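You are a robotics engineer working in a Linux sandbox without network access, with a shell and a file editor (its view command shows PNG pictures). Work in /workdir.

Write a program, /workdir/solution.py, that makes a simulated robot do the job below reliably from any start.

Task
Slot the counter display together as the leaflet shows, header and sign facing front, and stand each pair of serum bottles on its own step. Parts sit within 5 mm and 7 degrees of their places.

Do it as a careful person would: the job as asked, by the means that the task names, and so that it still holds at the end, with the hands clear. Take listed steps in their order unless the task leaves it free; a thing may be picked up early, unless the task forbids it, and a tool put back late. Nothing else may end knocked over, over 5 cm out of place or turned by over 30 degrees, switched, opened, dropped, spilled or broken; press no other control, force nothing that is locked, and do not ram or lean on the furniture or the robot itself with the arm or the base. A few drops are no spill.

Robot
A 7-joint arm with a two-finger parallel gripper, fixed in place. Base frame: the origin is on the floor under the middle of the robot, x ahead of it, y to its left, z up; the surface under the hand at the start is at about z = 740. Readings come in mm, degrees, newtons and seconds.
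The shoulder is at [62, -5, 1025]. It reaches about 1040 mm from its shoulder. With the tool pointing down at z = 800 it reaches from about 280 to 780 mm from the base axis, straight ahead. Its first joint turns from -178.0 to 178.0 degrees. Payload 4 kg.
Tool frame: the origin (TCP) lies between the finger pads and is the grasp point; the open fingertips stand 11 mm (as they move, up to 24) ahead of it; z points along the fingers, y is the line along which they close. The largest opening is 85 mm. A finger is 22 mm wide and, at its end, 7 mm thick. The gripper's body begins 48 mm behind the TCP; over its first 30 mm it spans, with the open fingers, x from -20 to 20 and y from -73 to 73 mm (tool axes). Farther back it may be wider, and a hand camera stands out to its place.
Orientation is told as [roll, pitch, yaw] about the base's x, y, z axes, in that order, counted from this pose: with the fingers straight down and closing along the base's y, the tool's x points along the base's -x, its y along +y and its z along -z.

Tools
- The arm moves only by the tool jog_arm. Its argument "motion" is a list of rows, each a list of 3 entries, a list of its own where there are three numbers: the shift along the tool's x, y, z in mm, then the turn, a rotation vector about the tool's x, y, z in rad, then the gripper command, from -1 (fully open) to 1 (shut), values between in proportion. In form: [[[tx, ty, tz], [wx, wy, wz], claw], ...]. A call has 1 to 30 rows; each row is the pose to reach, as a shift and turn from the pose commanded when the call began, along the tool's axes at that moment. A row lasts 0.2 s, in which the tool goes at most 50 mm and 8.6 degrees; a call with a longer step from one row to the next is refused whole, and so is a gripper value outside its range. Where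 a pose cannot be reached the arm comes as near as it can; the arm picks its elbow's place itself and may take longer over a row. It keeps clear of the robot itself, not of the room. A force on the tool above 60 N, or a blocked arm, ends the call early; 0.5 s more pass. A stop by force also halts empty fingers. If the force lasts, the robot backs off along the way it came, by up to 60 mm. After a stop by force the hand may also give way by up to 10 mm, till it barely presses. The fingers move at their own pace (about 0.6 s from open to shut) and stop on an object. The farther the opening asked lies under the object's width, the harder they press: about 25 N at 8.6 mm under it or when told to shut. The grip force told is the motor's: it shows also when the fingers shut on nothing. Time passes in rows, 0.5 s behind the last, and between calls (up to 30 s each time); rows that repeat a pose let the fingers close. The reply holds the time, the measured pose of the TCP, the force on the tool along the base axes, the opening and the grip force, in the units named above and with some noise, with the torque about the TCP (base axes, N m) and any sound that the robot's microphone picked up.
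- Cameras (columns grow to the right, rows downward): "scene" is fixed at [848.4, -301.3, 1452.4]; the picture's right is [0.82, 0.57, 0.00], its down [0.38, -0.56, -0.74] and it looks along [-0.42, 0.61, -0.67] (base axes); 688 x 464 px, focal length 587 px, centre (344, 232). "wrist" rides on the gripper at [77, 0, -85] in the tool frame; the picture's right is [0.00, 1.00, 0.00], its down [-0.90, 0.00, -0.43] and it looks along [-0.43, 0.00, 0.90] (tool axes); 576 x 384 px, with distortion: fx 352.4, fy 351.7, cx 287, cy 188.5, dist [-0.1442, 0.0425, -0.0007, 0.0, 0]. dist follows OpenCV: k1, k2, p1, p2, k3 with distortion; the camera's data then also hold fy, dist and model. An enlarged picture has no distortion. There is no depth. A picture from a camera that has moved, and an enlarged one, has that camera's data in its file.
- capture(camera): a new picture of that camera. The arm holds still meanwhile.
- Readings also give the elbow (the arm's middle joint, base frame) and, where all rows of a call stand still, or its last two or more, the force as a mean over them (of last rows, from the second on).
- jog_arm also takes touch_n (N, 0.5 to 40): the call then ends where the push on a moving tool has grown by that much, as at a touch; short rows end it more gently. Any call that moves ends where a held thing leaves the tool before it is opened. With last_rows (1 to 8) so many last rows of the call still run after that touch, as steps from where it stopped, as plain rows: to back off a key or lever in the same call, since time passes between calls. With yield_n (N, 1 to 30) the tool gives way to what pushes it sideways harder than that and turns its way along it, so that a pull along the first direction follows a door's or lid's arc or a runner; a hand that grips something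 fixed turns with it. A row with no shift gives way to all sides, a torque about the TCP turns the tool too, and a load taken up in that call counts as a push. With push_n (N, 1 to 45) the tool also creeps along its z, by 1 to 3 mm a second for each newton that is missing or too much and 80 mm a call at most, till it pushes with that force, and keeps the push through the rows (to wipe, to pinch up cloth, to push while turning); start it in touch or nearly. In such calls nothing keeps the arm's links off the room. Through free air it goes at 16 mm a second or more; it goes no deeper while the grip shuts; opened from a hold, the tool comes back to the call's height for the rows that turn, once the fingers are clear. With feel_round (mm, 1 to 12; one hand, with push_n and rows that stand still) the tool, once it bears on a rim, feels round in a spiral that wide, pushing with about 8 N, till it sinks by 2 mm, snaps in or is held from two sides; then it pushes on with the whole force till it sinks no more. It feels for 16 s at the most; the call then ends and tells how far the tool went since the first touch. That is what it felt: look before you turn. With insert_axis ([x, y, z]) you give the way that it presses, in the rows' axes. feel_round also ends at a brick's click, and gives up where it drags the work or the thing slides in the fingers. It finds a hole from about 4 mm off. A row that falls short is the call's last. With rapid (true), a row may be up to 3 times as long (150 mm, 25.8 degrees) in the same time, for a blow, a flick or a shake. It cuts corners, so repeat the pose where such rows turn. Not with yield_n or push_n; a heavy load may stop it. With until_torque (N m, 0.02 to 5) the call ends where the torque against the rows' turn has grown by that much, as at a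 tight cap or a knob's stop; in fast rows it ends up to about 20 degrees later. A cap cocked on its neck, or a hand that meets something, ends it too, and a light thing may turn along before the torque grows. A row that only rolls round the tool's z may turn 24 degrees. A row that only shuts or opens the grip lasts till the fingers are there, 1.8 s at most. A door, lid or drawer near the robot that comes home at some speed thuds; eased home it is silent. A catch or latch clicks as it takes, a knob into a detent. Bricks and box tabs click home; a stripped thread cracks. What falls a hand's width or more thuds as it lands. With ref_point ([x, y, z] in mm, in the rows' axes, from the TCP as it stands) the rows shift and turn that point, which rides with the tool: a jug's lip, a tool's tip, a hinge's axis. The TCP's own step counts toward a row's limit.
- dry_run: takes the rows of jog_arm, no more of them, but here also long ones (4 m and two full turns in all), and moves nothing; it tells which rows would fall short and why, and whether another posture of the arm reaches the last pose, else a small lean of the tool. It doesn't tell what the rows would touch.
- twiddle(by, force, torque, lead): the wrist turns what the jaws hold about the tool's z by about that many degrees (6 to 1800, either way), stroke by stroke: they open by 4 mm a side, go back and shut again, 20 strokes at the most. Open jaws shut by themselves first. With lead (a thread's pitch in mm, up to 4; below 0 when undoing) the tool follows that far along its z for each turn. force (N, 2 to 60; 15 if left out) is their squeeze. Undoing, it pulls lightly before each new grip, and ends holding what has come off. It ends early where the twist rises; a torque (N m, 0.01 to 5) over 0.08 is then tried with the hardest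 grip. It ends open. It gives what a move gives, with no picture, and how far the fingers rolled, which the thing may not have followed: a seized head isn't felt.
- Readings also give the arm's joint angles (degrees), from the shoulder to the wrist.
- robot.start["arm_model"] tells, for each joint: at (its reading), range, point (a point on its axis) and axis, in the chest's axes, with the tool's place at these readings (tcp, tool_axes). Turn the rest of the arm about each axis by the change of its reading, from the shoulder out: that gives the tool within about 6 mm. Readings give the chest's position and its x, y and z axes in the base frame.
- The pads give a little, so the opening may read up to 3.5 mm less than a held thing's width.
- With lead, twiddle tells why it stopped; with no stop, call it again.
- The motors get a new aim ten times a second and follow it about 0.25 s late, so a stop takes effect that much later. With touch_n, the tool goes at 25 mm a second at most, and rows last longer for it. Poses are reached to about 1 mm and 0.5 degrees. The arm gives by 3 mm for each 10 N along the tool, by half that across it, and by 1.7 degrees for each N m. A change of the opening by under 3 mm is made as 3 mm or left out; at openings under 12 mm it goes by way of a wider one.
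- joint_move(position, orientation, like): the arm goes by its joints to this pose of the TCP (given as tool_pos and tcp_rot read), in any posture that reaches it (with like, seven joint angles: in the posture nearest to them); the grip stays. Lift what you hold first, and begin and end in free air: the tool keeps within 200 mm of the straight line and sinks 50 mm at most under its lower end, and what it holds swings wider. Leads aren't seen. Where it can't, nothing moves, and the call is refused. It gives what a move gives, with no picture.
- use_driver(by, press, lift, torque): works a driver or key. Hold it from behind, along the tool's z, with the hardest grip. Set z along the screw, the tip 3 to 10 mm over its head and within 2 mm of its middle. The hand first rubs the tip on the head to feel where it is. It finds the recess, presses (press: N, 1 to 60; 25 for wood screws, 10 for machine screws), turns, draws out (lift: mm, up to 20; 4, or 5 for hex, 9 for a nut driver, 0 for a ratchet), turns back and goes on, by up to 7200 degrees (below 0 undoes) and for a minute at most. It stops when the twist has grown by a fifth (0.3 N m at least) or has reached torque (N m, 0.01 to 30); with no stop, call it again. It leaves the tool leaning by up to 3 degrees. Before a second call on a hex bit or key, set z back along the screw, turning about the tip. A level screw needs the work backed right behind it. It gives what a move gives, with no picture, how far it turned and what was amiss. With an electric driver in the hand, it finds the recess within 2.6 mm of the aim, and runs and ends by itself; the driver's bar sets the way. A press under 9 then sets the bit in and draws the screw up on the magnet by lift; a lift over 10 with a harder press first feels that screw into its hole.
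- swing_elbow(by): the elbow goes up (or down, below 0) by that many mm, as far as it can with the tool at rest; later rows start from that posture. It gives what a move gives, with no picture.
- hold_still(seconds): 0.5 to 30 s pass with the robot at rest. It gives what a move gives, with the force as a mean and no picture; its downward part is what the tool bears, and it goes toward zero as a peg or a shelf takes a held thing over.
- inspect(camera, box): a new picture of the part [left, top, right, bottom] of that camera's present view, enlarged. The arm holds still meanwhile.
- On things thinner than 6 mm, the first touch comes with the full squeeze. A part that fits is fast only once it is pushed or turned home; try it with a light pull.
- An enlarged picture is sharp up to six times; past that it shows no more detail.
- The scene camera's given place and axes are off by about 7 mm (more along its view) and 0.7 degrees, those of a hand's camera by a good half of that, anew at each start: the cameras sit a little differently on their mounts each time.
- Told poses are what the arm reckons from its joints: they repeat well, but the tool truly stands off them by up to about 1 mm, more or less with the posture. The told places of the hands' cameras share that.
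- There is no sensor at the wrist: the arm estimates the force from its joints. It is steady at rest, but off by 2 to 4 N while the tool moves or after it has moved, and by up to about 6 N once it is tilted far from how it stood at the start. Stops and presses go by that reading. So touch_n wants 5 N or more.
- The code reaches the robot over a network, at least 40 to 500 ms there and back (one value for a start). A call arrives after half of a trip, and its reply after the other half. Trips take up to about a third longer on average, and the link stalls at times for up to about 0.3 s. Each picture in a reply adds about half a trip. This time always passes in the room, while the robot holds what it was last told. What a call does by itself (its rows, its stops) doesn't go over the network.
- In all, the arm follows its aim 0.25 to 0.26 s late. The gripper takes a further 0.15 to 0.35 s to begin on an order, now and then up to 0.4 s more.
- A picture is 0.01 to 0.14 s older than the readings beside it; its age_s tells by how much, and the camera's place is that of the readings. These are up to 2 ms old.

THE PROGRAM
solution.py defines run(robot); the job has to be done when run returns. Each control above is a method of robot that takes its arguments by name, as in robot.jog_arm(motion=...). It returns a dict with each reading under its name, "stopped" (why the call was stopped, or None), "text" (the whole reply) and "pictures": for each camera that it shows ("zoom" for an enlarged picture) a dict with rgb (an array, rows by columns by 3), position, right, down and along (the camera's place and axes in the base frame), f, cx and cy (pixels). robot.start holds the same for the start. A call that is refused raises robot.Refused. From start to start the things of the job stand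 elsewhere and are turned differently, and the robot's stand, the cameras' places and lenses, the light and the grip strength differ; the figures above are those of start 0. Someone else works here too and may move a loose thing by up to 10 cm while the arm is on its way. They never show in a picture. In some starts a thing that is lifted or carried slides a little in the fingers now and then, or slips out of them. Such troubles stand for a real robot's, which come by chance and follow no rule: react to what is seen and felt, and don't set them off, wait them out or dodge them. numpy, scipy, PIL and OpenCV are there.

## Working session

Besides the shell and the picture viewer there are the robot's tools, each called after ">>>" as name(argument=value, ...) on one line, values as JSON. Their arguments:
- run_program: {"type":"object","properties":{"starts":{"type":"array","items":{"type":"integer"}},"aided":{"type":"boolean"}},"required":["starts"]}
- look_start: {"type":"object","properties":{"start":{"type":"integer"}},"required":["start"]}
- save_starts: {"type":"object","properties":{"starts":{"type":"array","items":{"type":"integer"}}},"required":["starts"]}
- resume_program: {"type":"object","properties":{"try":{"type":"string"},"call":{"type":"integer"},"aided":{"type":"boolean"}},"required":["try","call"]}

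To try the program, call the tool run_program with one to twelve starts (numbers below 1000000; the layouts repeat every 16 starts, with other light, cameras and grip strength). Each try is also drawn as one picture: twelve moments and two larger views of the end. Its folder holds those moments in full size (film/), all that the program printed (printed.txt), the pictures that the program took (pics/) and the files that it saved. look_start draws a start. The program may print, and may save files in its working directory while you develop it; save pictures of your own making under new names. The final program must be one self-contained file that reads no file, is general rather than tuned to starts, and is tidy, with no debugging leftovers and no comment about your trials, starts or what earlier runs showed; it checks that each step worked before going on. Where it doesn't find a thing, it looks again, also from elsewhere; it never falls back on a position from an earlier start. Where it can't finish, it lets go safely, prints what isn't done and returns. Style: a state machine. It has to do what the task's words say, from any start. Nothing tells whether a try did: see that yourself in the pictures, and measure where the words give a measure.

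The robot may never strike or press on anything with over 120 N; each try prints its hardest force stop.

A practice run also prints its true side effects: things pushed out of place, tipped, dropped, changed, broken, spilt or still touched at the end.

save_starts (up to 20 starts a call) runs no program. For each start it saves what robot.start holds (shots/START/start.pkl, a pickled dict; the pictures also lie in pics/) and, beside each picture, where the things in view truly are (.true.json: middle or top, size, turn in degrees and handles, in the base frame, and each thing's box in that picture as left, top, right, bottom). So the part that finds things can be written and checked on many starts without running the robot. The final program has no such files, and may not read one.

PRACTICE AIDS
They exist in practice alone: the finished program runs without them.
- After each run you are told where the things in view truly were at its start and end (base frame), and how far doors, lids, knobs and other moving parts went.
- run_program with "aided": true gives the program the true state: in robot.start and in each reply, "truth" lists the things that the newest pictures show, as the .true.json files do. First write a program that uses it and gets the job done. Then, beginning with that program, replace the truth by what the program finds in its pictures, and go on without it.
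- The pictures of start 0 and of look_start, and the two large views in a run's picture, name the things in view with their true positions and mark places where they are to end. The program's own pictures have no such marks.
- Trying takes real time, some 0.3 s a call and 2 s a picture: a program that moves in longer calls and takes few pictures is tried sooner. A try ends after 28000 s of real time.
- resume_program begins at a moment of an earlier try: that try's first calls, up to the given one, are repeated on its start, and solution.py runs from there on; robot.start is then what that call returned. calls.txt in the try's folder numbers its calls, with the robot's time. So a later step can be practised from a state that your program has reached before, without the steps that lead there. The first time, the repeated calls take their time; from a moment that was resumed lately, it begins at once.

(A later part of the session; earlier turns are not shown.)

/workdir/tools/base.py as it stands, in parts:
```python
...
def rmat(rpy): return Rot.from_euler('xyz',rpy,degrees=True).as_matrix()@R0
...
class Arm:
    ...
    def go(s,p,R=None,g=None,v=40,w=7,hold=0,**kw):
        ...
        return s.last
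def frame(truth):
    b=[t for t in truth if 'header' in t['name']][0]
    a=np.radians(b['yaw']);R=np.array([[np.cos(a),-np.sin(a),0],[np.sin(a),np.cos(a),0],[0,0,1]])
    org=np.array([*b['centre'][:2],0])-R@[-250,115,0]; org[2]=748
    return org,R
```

>>> run_program(starts=[0], aided=true)

```text
start 0: the program ran to its end; ended at 3 s after 6 calls; force stops 0; side effects: none; picture: runs/003_start0/film.png
truly, at the start (base frame, mm): display side middle [313.0, 397.0, 824.0], turned -45.0 degrees; display side middle [270.0, 440.0, 824.0], turned -45.0 degrees; display step middle [712.0, 217.0, 763.0], turned -45.0 degrees; serum bottle middle [429.0, 168.0, 782.0], turned -20.0 degrees; serum bottle middle [313.0, 301.0, 782.0], turned -23.0 degrees; display step middle [655.0, 161.0, 763.0], turned -45.0 degrees; serum bottle middle [511.0, 86.0, 782.0], turned 30.0 degrees; serum bottle middle [400.0, 219.0, 782.0], turned -45.0 degrees; display step middle [599.0, 104.0, 763.0], turned -45.0 degrees; serum bottle middle [346.0, 250.0, 782.0], turned -70.0 degrees; serum bottle middle [470.0, 127.0, 782.0], turned 5.0 degrees; display header middle [362.0, 574.0, 800.0], turned -45.0 degrees; display sign middle [206.0, 511.0, 769.0], turned -45.0 degrees; display plinth middle [486.0, 345.0, 761.0], turned -45.0 degrees; display work board middle [458.0, 316.0, 750.0], turned -45.0 degrees
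truly, at the end (base frame, mm): display side middle [313.0, 397.0, 824.0], turned -45.0 degrees; display side middle [270.0, 440.0, 824.0], turned -45.0 degrees; display step middle [712.0, 217.0, 763.0], turned -45.0 degrees; serum bottle middle [429.0, 168.0, 782.0], turned -20.0 degrees; serum bottle middle [313.0, 301.0, 782.0], turned -23.0 degrees; display step middle [655.0, 161.0, 763.0], turned -45.0 degrees; serum bottle middle [511.0, 86.0, 782.0], turned 30.0 degrees; serum bottle middle [400.0, 219.0, 782.0], turned -45.0 degrees; display step middle [599.0, 104.0, 763.0], turned -45.0 degrees; serum bottle middle [346.0, 250.0, 782.0], turned -70.0 degrees; serum bottle middle [470.0, 127.0, 782.0], turned 5.0 degrees; display header middle [362.0, 574.0, 800.0], turned -45.0 degrees; display sign middle [206.0, 511.0, 769.0], turned -45.0 degrees; display plinth middle [486.0, 345.0, 761.0], turned -45.0 degrees; display work board middle [458.0, 316.0, 750.0], turned -45.0 degrees; display leaflet middle [762.0, 468.0, 873.0], turned -31.0 degrees
, 782.0], 'size': [26.0, 26.0, 68.0], 'yaw': -23.0, 'tilt': 0, 'foot_top_z': [748.0, 816.0]}, {'name': 'display step', 'centre': [655.0, 161.0, 763.0], 'size': [184.0, 44.0, 30.0], 'yaw': -45.0, 'tilt': 0, 'foot_top_z': [748.0, 778.0]}, {'name': 'serum bottle', 'centre': [511.0, 86.0, 782.0], 'size': [26.0, 26.0, 68.0], 'yaw': 30.0, 'tilt': 0, 'foot_top_z': [748.0, 816.0]}, {'name': 'serum bottle', 'centre': [400.0, 219.0, 782.0], 'size': [26.0, 26.0, 68.0], 'yaw': -45.0, 'tilt': 0, 'foot_top_z': [748.0, 816.0]}, {'name': 'display step', 'centre': [599.0, 104.0, 763.0], 'size': [184.0, 44.0, 30.0], 'yaw': -45.0, 'tilt': 0, 'foot_top_z': [748.0, 778.0]}, {'name': 'serum bottle', 'centre': [346.0, 250.0, 782.0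], 'size': [26.0, 26.0, 68.0], 'yaw': -70.0, 'tilt': 0, 'foot_top_z': [748.0, 816.0]}, {'name': 'serum bottle', 'centre': [470.0, 127.0, 782.0], 'size': [26.0, 26.0, 68.0], 'yaw': 5.0, 'tilt': 0, 'foot_top_z': [748.0, 816.0]}, {'name': 'display header', 'centre': [362.0, 574.0, 800.0], 'size': [196.0, 6.0, 105.0], 'yaw': -45.0, 'tilt': 0, 'foot_top_z': [748.0, 853.0]}, {'name': 'display sign', 'centre': [206.0, 511.0, 769.0], 'size': [80.0, 4.0, 42.0], 'yaw': -45.0, 'tilt': 0, 'foot_top_z': [748.0, 790.0]}, {'name': 'display plinth', 'centre': [486.0, 345.0, 761.0], 'size': [200.0, 222.0, 26.0], 'yaw': -45.0, 'tilt': 0, 'foot_top_z': [748.0, 774.0]}, {'name': 'display work board', 'centre': [458.0, 316.0, 750.0], 'size': [760.0, 320.0, 20.0], 'yaw': -45.0, 'tilt': 0, 'foot_top_z': [740.0, 760.0]}]
clock: 2.2
tool_pos: [500.2, 359.0, 1098.0]
tcp_rot: [-0.1, -19.8, 45.0]
ft_force: [0.6, 1.5, -0.8]
wrist_torque: [-0.07, 0.12, -0.01]
width: 85.1
grasp_force: 0.0
joint angles: [16.5, 24.6, -34.4, 73.3, 15.3, 66.4, 175.2]
elbow: [226.0, 42.9, 1408.7]
joints allow a turn about the tool's z of: [360.0, -30.0]
chest position: [0.0, 0.1, 1024.7]
chest axes: [[1.0, 0.0, 0.0], [0.0, 1.0, 0.0], [0.0, 0.0, 1.0]]
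dict_keys(['stopped', 'text', 'clock', 'tool_pos', 'tcp_rot', 'ft_force', 'wrist_torque', 'width', 'grasp_force', 'joint angles', 'elbow', "joints allow a turn about the tool's z of", 'chest position', 'chest axes', 'truth', 'pictures']) dict_keys([])
taken
2.36 times; it has an f, cx and cy of its own {'position': array([ 427.9,  288.3, 1150.5]), 'right': array([-7.047e-01,  7.095e-01, -2.000e-04]), 'down': array([0.499 , 0.4957, 0.7108]), 'along': array([ 0.5045,  0.5008, -0.7034]), 'f': 830.7, 'cx': 51.5, 'cy': -27.3, 'age_s': 0.042, 'rgb': (384, 576, 3)}
```

```bash
cd /workdir; ls -R runs/003_start0; head -c 600 runs/003_start0/printed.txt; cat runs/003_start0/calls.txt; cat > tools/mont.py <<'E'
import sys
from PIL import Image
out,cols=sys.argv[1],int(sys.argv[2]); fs=sys.argv[3:]
ims=[Image.open(f).convert('RGB') for f in fs]
w=max(i.width for i in ims);h=max(i.height for i in ims)
M=Image.new('RGB',(w*cols,h*((len(ims)+cols-1)//cols)))
for k,i in enumerate(ims): M.paste(i,(w*(k%cols),h*(k//cols)))
M.save(out)
E
python3 tools/mont.py view/a.png 2 runs/003_start0/pics/00[2-9]*.png
```

```text
runs/003_start0:
calls.txt
film
film.png
pics
printed.txt
solution.py

runs/003_start0/film:
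00_0s.png
01_0s.png
02_0s.png
03_0s.png
04_0s.png
05_0s.png
06_3s.png
07_3s.png
08_3s.png
09_3s.png
10_3s.png
11_3s.png

runs/003_start0/pics:
000_scene.json
000_scene.png
000_wrist.json
000_wrist.png
002_wrist.json
002_wrist.png
003_zoom.json
003_zoom.png
004_zoom.json
004_zoom.png
005_zoom.json
005_zoom.png
006_zoom.json
006_zoom.png
/workdir/runs/003_start0 ['.link', 'solution.py', 'printed.txt', 'pics'] True
dict_keys(['stopped', 'text', 'clock', 'tool_pos', 'tcp_rot', 'ft_force', 'wrist_torque', 'width', 'grasp_force', 'joint angles', 'elbow', 'chest position', 'chest axes', 'truth', 'pictures', 'arm_model'])
[{'name': 'display side', 'centre': [313.0, 397.0, 824.0], 'size': [6.0, 184.0, 152.0], 'yaw': -45.0, 'tilt': 0, 'foot_top_z': [748.0, 900.0]}, {'name': 'display side', 'centre': [270.0, 440.0, 824.0], 'size': [6.0, 184.0, 152.0], 'yaw': -45.0, 'tilt': 0, 'foot_top_z': [748.0, 900.0]}, {'name': 'display step', 'cen1 2.2 s jog_arm
2 2.4 s capture
3 2.5 s inspect
4 2.7 s inspect
5 2.9 s inspect
6 3.1 s inspect
```

View /workdir/view/a.png

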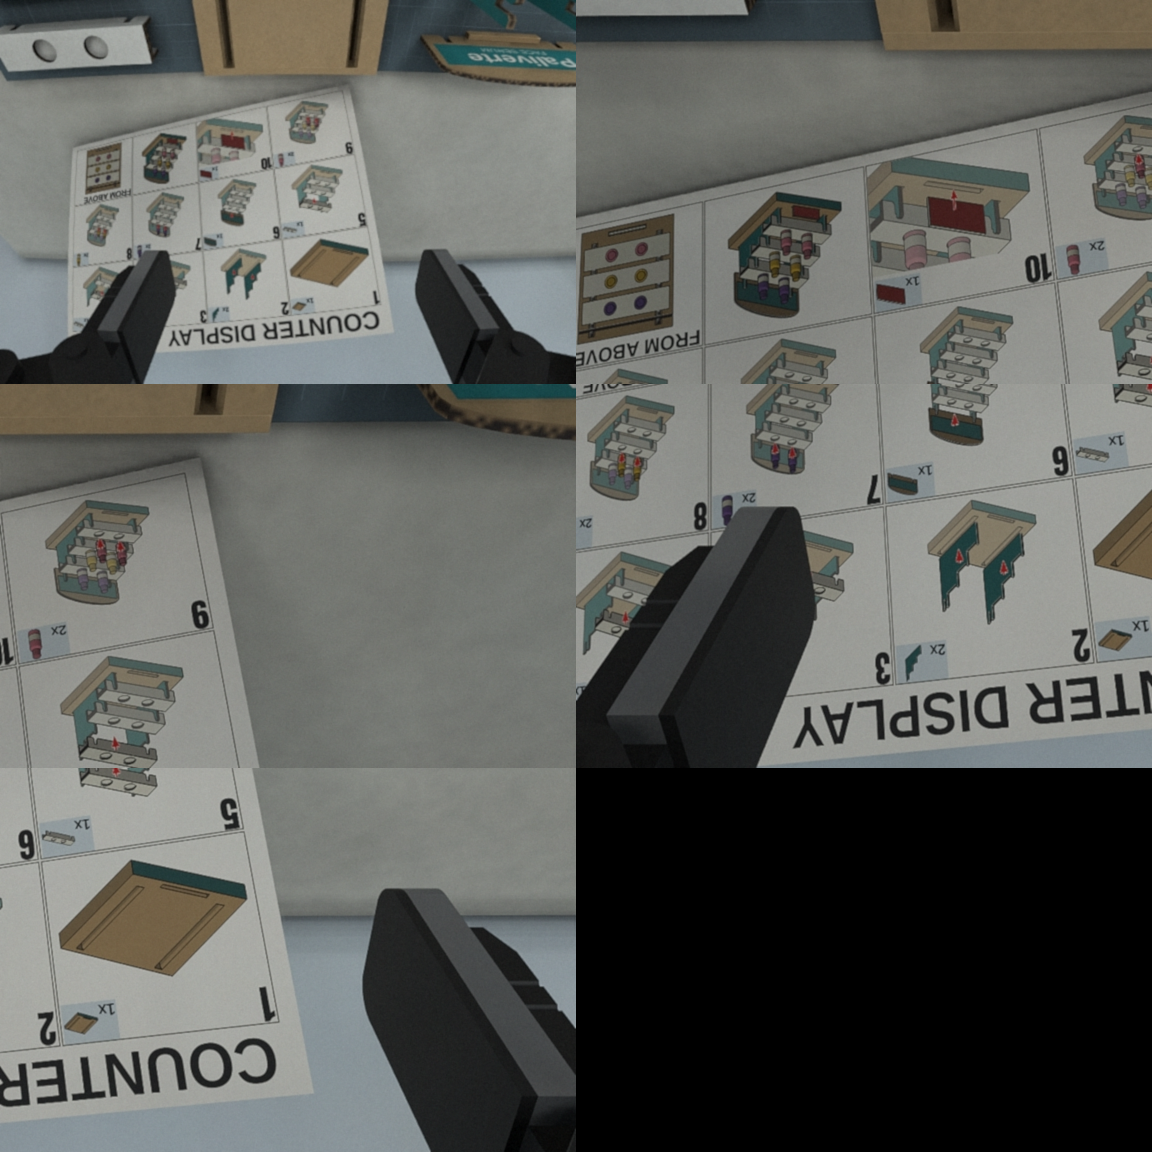

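```bash
cd /workdir; cat >> tools/base.py <<'E'
CAMP=np.array([77.,0,-85]); 
CAMR=np.array([[0,1,0],[-0.9031,0,-0.4294],[-0.4294,0,0.9031]])  # rows right, down, along in tool
def proj(pic,P):
    P=np.atleast_2d(P)-pic['position']
    x=P@pic['right']/(P@pic['along']); y=P@pic['down']/(P@pic['along'])
    if 'dist' in pic:
        k1,k2,p1,p2,k3=pic['dist']; r2=x*x+y*y; f=1+k1*r2+k2*r2*r2+k3*r2**3
        x,y=x*f+2*p1*x*y+p2*(r2+2*x*x),y*f+p1*(r2+2*y*y)+2*p2*x*y
    return np.stack([pic['cx']+pic['f']*x,pic['cy']+pic.get('fy',pic['f'])*y],-1)
def zoom_at(robot,pic,P,w,cam='wrist'):
    u,v=proj(pic,P)[0]; H,W=pic['rgb'].shape[:2]; h=w*H/W
    u=np.clip(u,w/2,W-w/2); v=np.clip(v,h/2,H-h/2)
    return robot.inspect(camera=cam,box=[int(u-w/2),int(v-h/2),int(u+w/2),int(v+h/2)])
def view_pose(target,R,dist,up=10):
    """tool position so that the camera sees target at dist, `up` degrees above the picture's middle"""
    a=np.radians(up); d=R@(CAMR[2]*np.cos(a)-CAMR[1]*np.sin(a))
    return np.array(target)-d*dist-R@CAMP
E
cat tools/base.py > solution.py; cat >> solution.py <<'E'
def run(robot):
    org,B=frame(robot.start['truth'])
    a=Arm(robot)
    R=rmat([0,-35,59])
    r=a.go(view_pose([762,468,873],R,420,15),R); print(r['text'])
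    pic=robot.capture(camera='wrist')['pictures']['wrist']
    for j in range(3):
        for i in range(4):
            robot.inspect(camera='wrist',box=[120+i*80,0+j*66,120+i*80+108,j*66+72])
E
```

```text
(no output)
```

>>> run_program(starts=[0], aided=true)

```text
start 0: the program ran to its end; ended at 6 s after 14 calls; force stops 0; side effects: none; picture: runs/004_start0/film.png
truly, at the start (base frame, mm): display side middle [313.0, 397.0, 824.0], turned -45.0 degrees; display side middle [270.0, 440.0, 824.0], turned -45.0 degrees; display step middle [712.0, 217.0, 763.0], turned -45.0 degrees; serum bottle middle [429.0, 168.0, 782.0], turned -20.0 degrees; serum bottle middle [313.0, 301.0, 782.0], turned -23.0 degrees; display step middle [655.0, 161.0, 763.0], turned -45.0 degrees; serum bottle middle [511.0, 86.0, 782.0], turned 30.0 degrees; serum bottle middle [400.0, 219.0, 782.0], turned -45.0 degrees; display step middle [599.0, 104.0, 763.0], turned -45.0 degrees; serum bottle middle [346.0, 250.0, 782.0], turned -70.0 degrees; serum bottle middle [470.0, 127.0, 782.0], turned 5.0 degrees; display header middle [362.0, 574.0, 800.0], turned -45.0 degrees; display sign middle [206.0, 511.0, 769.0], turned -45.0 degrees; display plinth middle [486.0, 345.0, 761.0], turned -45.0 degrees; display work board middle [458.0, 316.0, 750.0], turned -45.0 degrees
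truly, at the end (base frame, mm): display side middle [313.0, 397.0, 824.0], turned -45.0 degrees; display side middle [270.0, 440.0, 824.0], turned -45.0 degrees; display step middle [712.0, 217.0, 763.0], turned -45.0 degrees; serum bottle middle [429.0, 168.0, 782.0], turned -20.0 degrees; serum bottle middle [313.0, 301.0, 782.0], turned -23.0 degrees; display step middle [655.0, 161.0, 763.0], turned -45.0 degrees; serum bottle middle [511.0, 86.0, 782.0], turned 30.0 degrees; serum bottle middle [400.0, 219.0, 782.0], turned -45.0 degrees; display step middle [599.0, 104.0, 763.0], turned -45.0 degrees; serum bottle middle [346.0, 250.0, 782.0], turned -70.0 degrees; serum bottle middle [470.0, 127.0, 782.0], turned 5.0 degrees; display header middle [362.0, 574.0, 800.0], turned -45.0 degrees; display sign middle [206.0, 511.0, 769.0], turned -45.0 degrees; display leaflet middle [762.0, 468.0, 873.0], turned -31.0 degrees; display plinth middle [486.0, 345.0, 761.0], turned -45.0 degrees; display work board middle [458.0, 316.0, 750.0], turned -45.0 degrees
clock: 3.8
tool_pos: [650.4, 304.2, 1138.9]
tcp_rot: [1.2, -33.1, 55.1]
ft_force: [0.4, 0.7, -0.8]
wrist_torque: [0.07, 0.01, 0.15]
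width: 85.1
grasp_force: 0.0
joint angles: [-3.6, 68.4, -126.6, 57.3, 91.5, 98.6, 175.2]
elbow: [448.0, -40.1, 1183.7]
out of reach, approached as far as the arm can: row 10 (row 10: joint 7 at its end (1 is at the shoulder); short by 16.0 mm and 4.0 degrees)
joints allow a turn about the tool's z of: [350.0, 0.0]
chest position: [0.0, 0.1, 1024.7]
chest axes: [[1.0, 0.0, 0.0], [0.0, 1.0, 0.0], [0.0, 0.0, 1.0]]
```

```bash
cd /workdir; python3 - <<'E'
import glob
from PIL import Image
fs=sorted(glob.glob('runs/004_start0/pics/*zoom.png'))
ims=[Image.open(f).rotate(180) for f in fs][::-1]
M=Image.new('RGB',(576*4,384*3))
for k,i in enumerate(ims): M.paste(i,(576*(k%4),384*(k//4)))
M.save('view/a.png')
E
```

```text
(no output)
```

View /workdir/view/a.png

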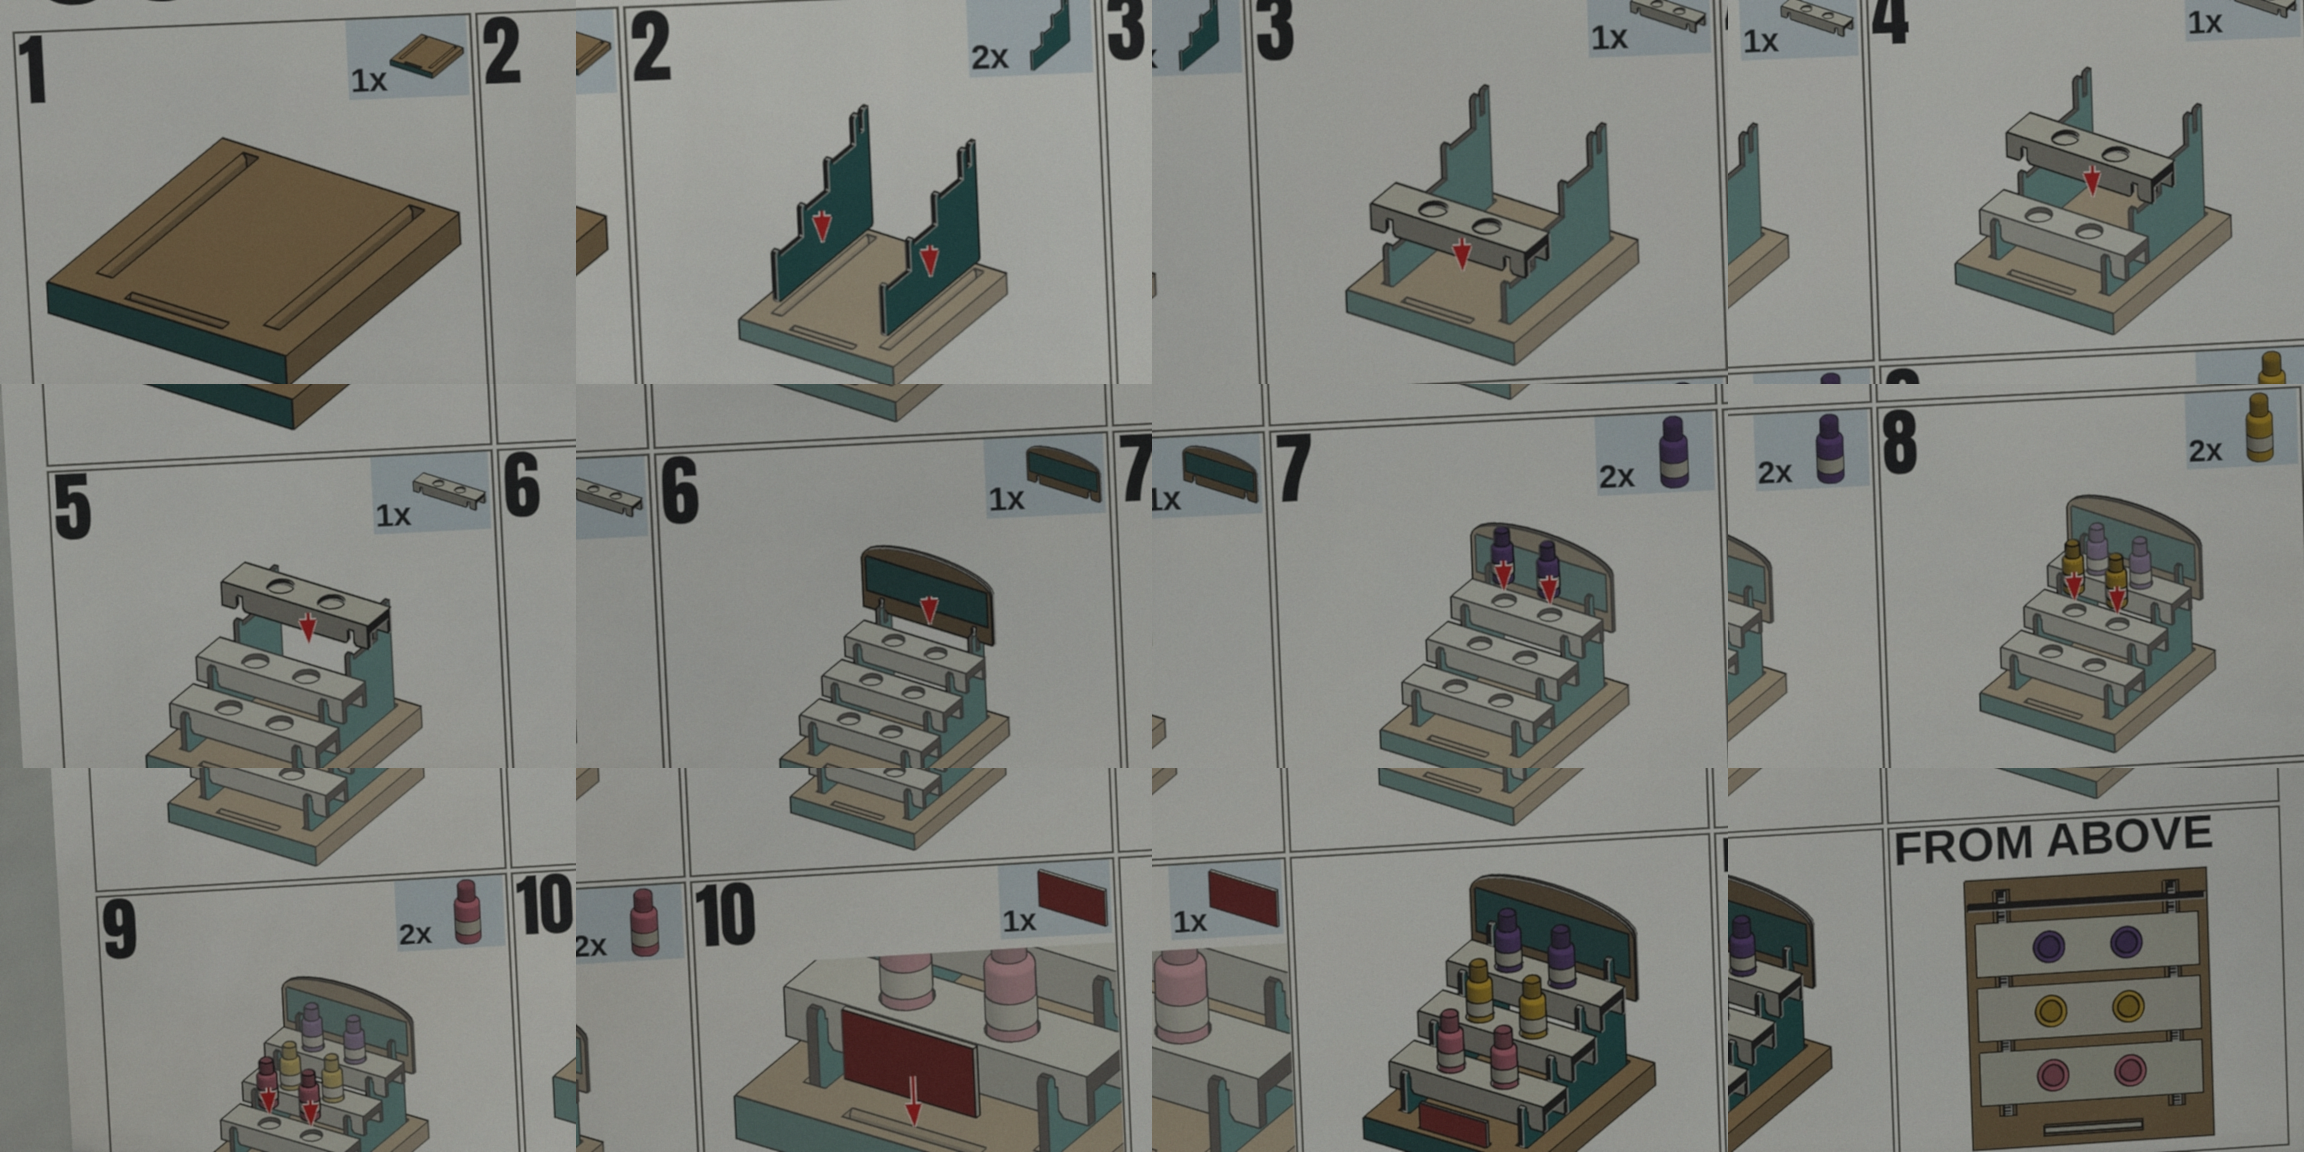

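```bash
cd /workdir; cat tools/base.py > solution.py; cat >> solution.py <<'E'
def run(robot):
    org,B=frame(robot.start['truth'])
    a=Arm(robot)
    def view(name,t,yaw,pitch,dist,zooms,up=10):
        R=rmat([0,pitch,yaw]); T=org+B@t
        p=view_pose(T,R,dist,up)
        a.go([a.p[0],a.p[1],max(a.p[2],1020)])
        # turn by yaw in pieces
        y0=a.yaw
        n=int(abs(yaw-y0)//80)+1
        for i in range(1,n+1):
            a.go(a.p+(np.array([p[0],p[1],max(p[2],1020)])-a.p)/(n+1-i),rmat([0,0,y0+(yaw-y0)*i/n]))
        a.yaw=yaw
        r=a.go(p,R,hold=1); print(name,r['clock'],np.round(B.T@(p-org)),r['joint angles'],'reach' in r['text'])
        pic=robot.capture(camera='wrist')['pictures']['wrist']
        for z,w in zooms: zoom_at(robot,pic,org+B@z,w)
    a.yaw=0
    view('plinth',[0,40,26],-45,15,330,[([0,40,26],400)])
    view('step',[250,-50,30],-45,-20,260,[([160,-50,15],120),([250,-50,30],200)])
    view('header',[-250,115,50],20,-30,330,[([-250,115,50],260),([-320,115,15],100),([-316,-40,20],200)])
    view('plinth',[0,40,26],-135,15,330,[([0,40,26],400),([-70,-40,26],100),([70,120,26],100),([0,-55,26],120)])
    view('stepback',[250,110,15],-135,-20,260,[([180,130,15],120),([250,110,30],280)])
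    view('step top',[250,30,30],-135,15,260,[([250,30,30],300)])
    view('plinth',[0,40,26],-225,15,330,[([0,40,26],400)])
    view('side',[-160,-45,76],-225,-40,300,[([-160,-45,76],300),([-160,20,130],100),([-160,-40,90],100),([-160,-100,60],100)])
    view('bottle',[84,-125,34],-225,-35,270,[([84,-125,34],140)])
    view('side top',[-220,-45,76],-225,10,330,[([-200,-45,76],300),([-316,-40,20],160)])
E
sed -i 's/^def frame(truth):/def frame(truth):/' solution.py
```

```text
(no output)
```

>>> run_program(starts=[0], aided=true)

```text
start 0: the program ran to its end; ended at 66 s after 63 calls; force stops 0; side effects: none; picture: runs/005_start0/film.png
truly, at the start (base frame, mm): display side middle [313.0, 397.0, 824.0], turned -45.0 degrees; display side middle [270.0, 440.0, 824.0], turned -45.0 degrees; display step middle [712.0, 217.0, 763.0], turned -45.0 degrees; serum bottle middle [429.0, 168.0, 782.0], turned -20.0 degrees; serum bottle middle [313.0, 301.0, 782.0], turned -23.0 degrees; display step middle [655.0, 161.0, 763.0], turned -45.0 degrees; serum bottle middle [511.0, 86.0, 782.0], turned 30.0 degrees; serum bottle middle [400.0, 219.0, 782.0], turned -45.0 degrees; display step middle [599.0, 104.0, 763.0], turned -45.0 degrees; serum bottle middle [346.0, 250.0, 782.0], turned -70.0 degrees; serum bottle middle [470.0, 127.0, 782.0], turned 5.0 degrees; display header middle [362.0, 574.0, 800.0], turned -45.0 degrees; display sign middle [206.0, 511.0, 769.0], turned -45.0 degrees; display plinth middle [486.0, 345.0, 761.0], turned -45.0 degrees; display work board middle [458.0, 316.0, 750.0], turned -45.0 degrees
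truly, at the end (base frame, mm): display side middle [313.0, 397.0, 824.0], turned -45.0 degrees; display side middle [270.0, 440.0, 824.0], turned -45.0 degrees; display step middle [712.0, 217.0, 763.0], turned -45.0 degrees; serum bottle middle [429.0, 168.0, 782.0], turned -20.0 degrees; serum bottle middle [313.0, 301.0, 782.0], turned -23.0 degrees; display step middle [655.0, 161.0, 763.0], turned -45.0 degrees; serum bottle middle [511.0, 86.0, 782.0], turned 30.0 degrees; serum bottle middle [400.0, 219.0, 782.0], turned -45.0 degrees; display step middle [599.0, 104.0, 763.0], turned -45.0 degrees; serum bottle middle [346.0, 250.0, 782.0], turned -70.0 degrees; serum bottle middle [470.0, 127.0, 782.0], turned 5.0 degrees; display header middle [362.0, 574.0, 800.0], turned -45.0 degrees; display sign middle [206.0, 511.0, 769.0], turned -45.0 degrees; display work board middle [458.0, 316.0, 750.0], turned -45.0 degrees; display plinth middle [486.0, 345.0, 761.0], turned -45.0 degrees
plinth 4.4 [ 50.  40. 254.] [19.0, 40.0, -14.4, 60.0, -5.5, 84.6, 105.2] False
step 8.7 [201. -50. 188.] [25.4, 29.9, -1.4, 91.4, 24.4, 54.6, 94.9] False
header 15.6 [-303.    1.  246.] [74.9, 28.9, -16.1, 87.3, 42.1, 60.0, 91.6] False
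plinth 24.8 [  0. -10. 254.] [44.1, 17.9, 9.6, 95.4, -6.9, 52.4, 13.2] False
stepback 30.7 [250. 159. 173.] [22.4, 64.4, 14.4, 2.8, -15.1, 110.5, 23.0] True
step top 40.1 [250. -20. 188.] [-17.6, 30.7, -28.7, 113.2, -45.2, 13.5, 83.3] False
plinth 47.6 [-50.  40. 254.] [91.5, 22.0, 40.7, 101.2, 7.3, 42.4, -108.0] False
side 52.4 [-27. -45. 231.] [26.6, 27.4, 12.8, 113.4, -59.7, 63.4, -11.7] False
bottle 58.5 [ 180. -125.  181.] [2.0, 41.0, 14.0, 102.0, -49.1, 69.5, 3.7] False
side top 65.5 [-250.  -45.  307.] [98.8, 18.1, 11.8, 97.9, 23.2, 56.6, -146.4] False
```

```bash
cd /workdir; ls runs/005_start0/pics/*.png | xargs -n1 basename | tr '\n' ' '; python3 tools/mont.py view/a.png 3 $(ls runs/005_start0/pics/*.png | tail -n +3 | head -15);  python3 tools/mont.py view/b.png 3 $(ls runs/005_start0/pics/*.png | tail -n +18)
```

```text
000_scene.png 000_wrist.png 004_wrist.png 005_zoom.png 010_wrist.png 011_zoom.png 012_zoom.png 017_wrist.png 018_zoom.png 019_zoom.png 020_zoom.png 026_wrist.png 027_zoom.png 028_zoom.png 029_zoom.png 031_zoom.png 036_wrist.png 037_zoom.png 038_zoom.png 043_wrist.png 044_zoom.png 051_wrist.png 052_zoom.png 056_wrist.png 057_zoom.png 059_zoom.png 060_zoom.png 061_zoom.png 066_wrist.png 067_zoom.png 072_wrist.png 073_zoom.png 074_zoom.png 
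```

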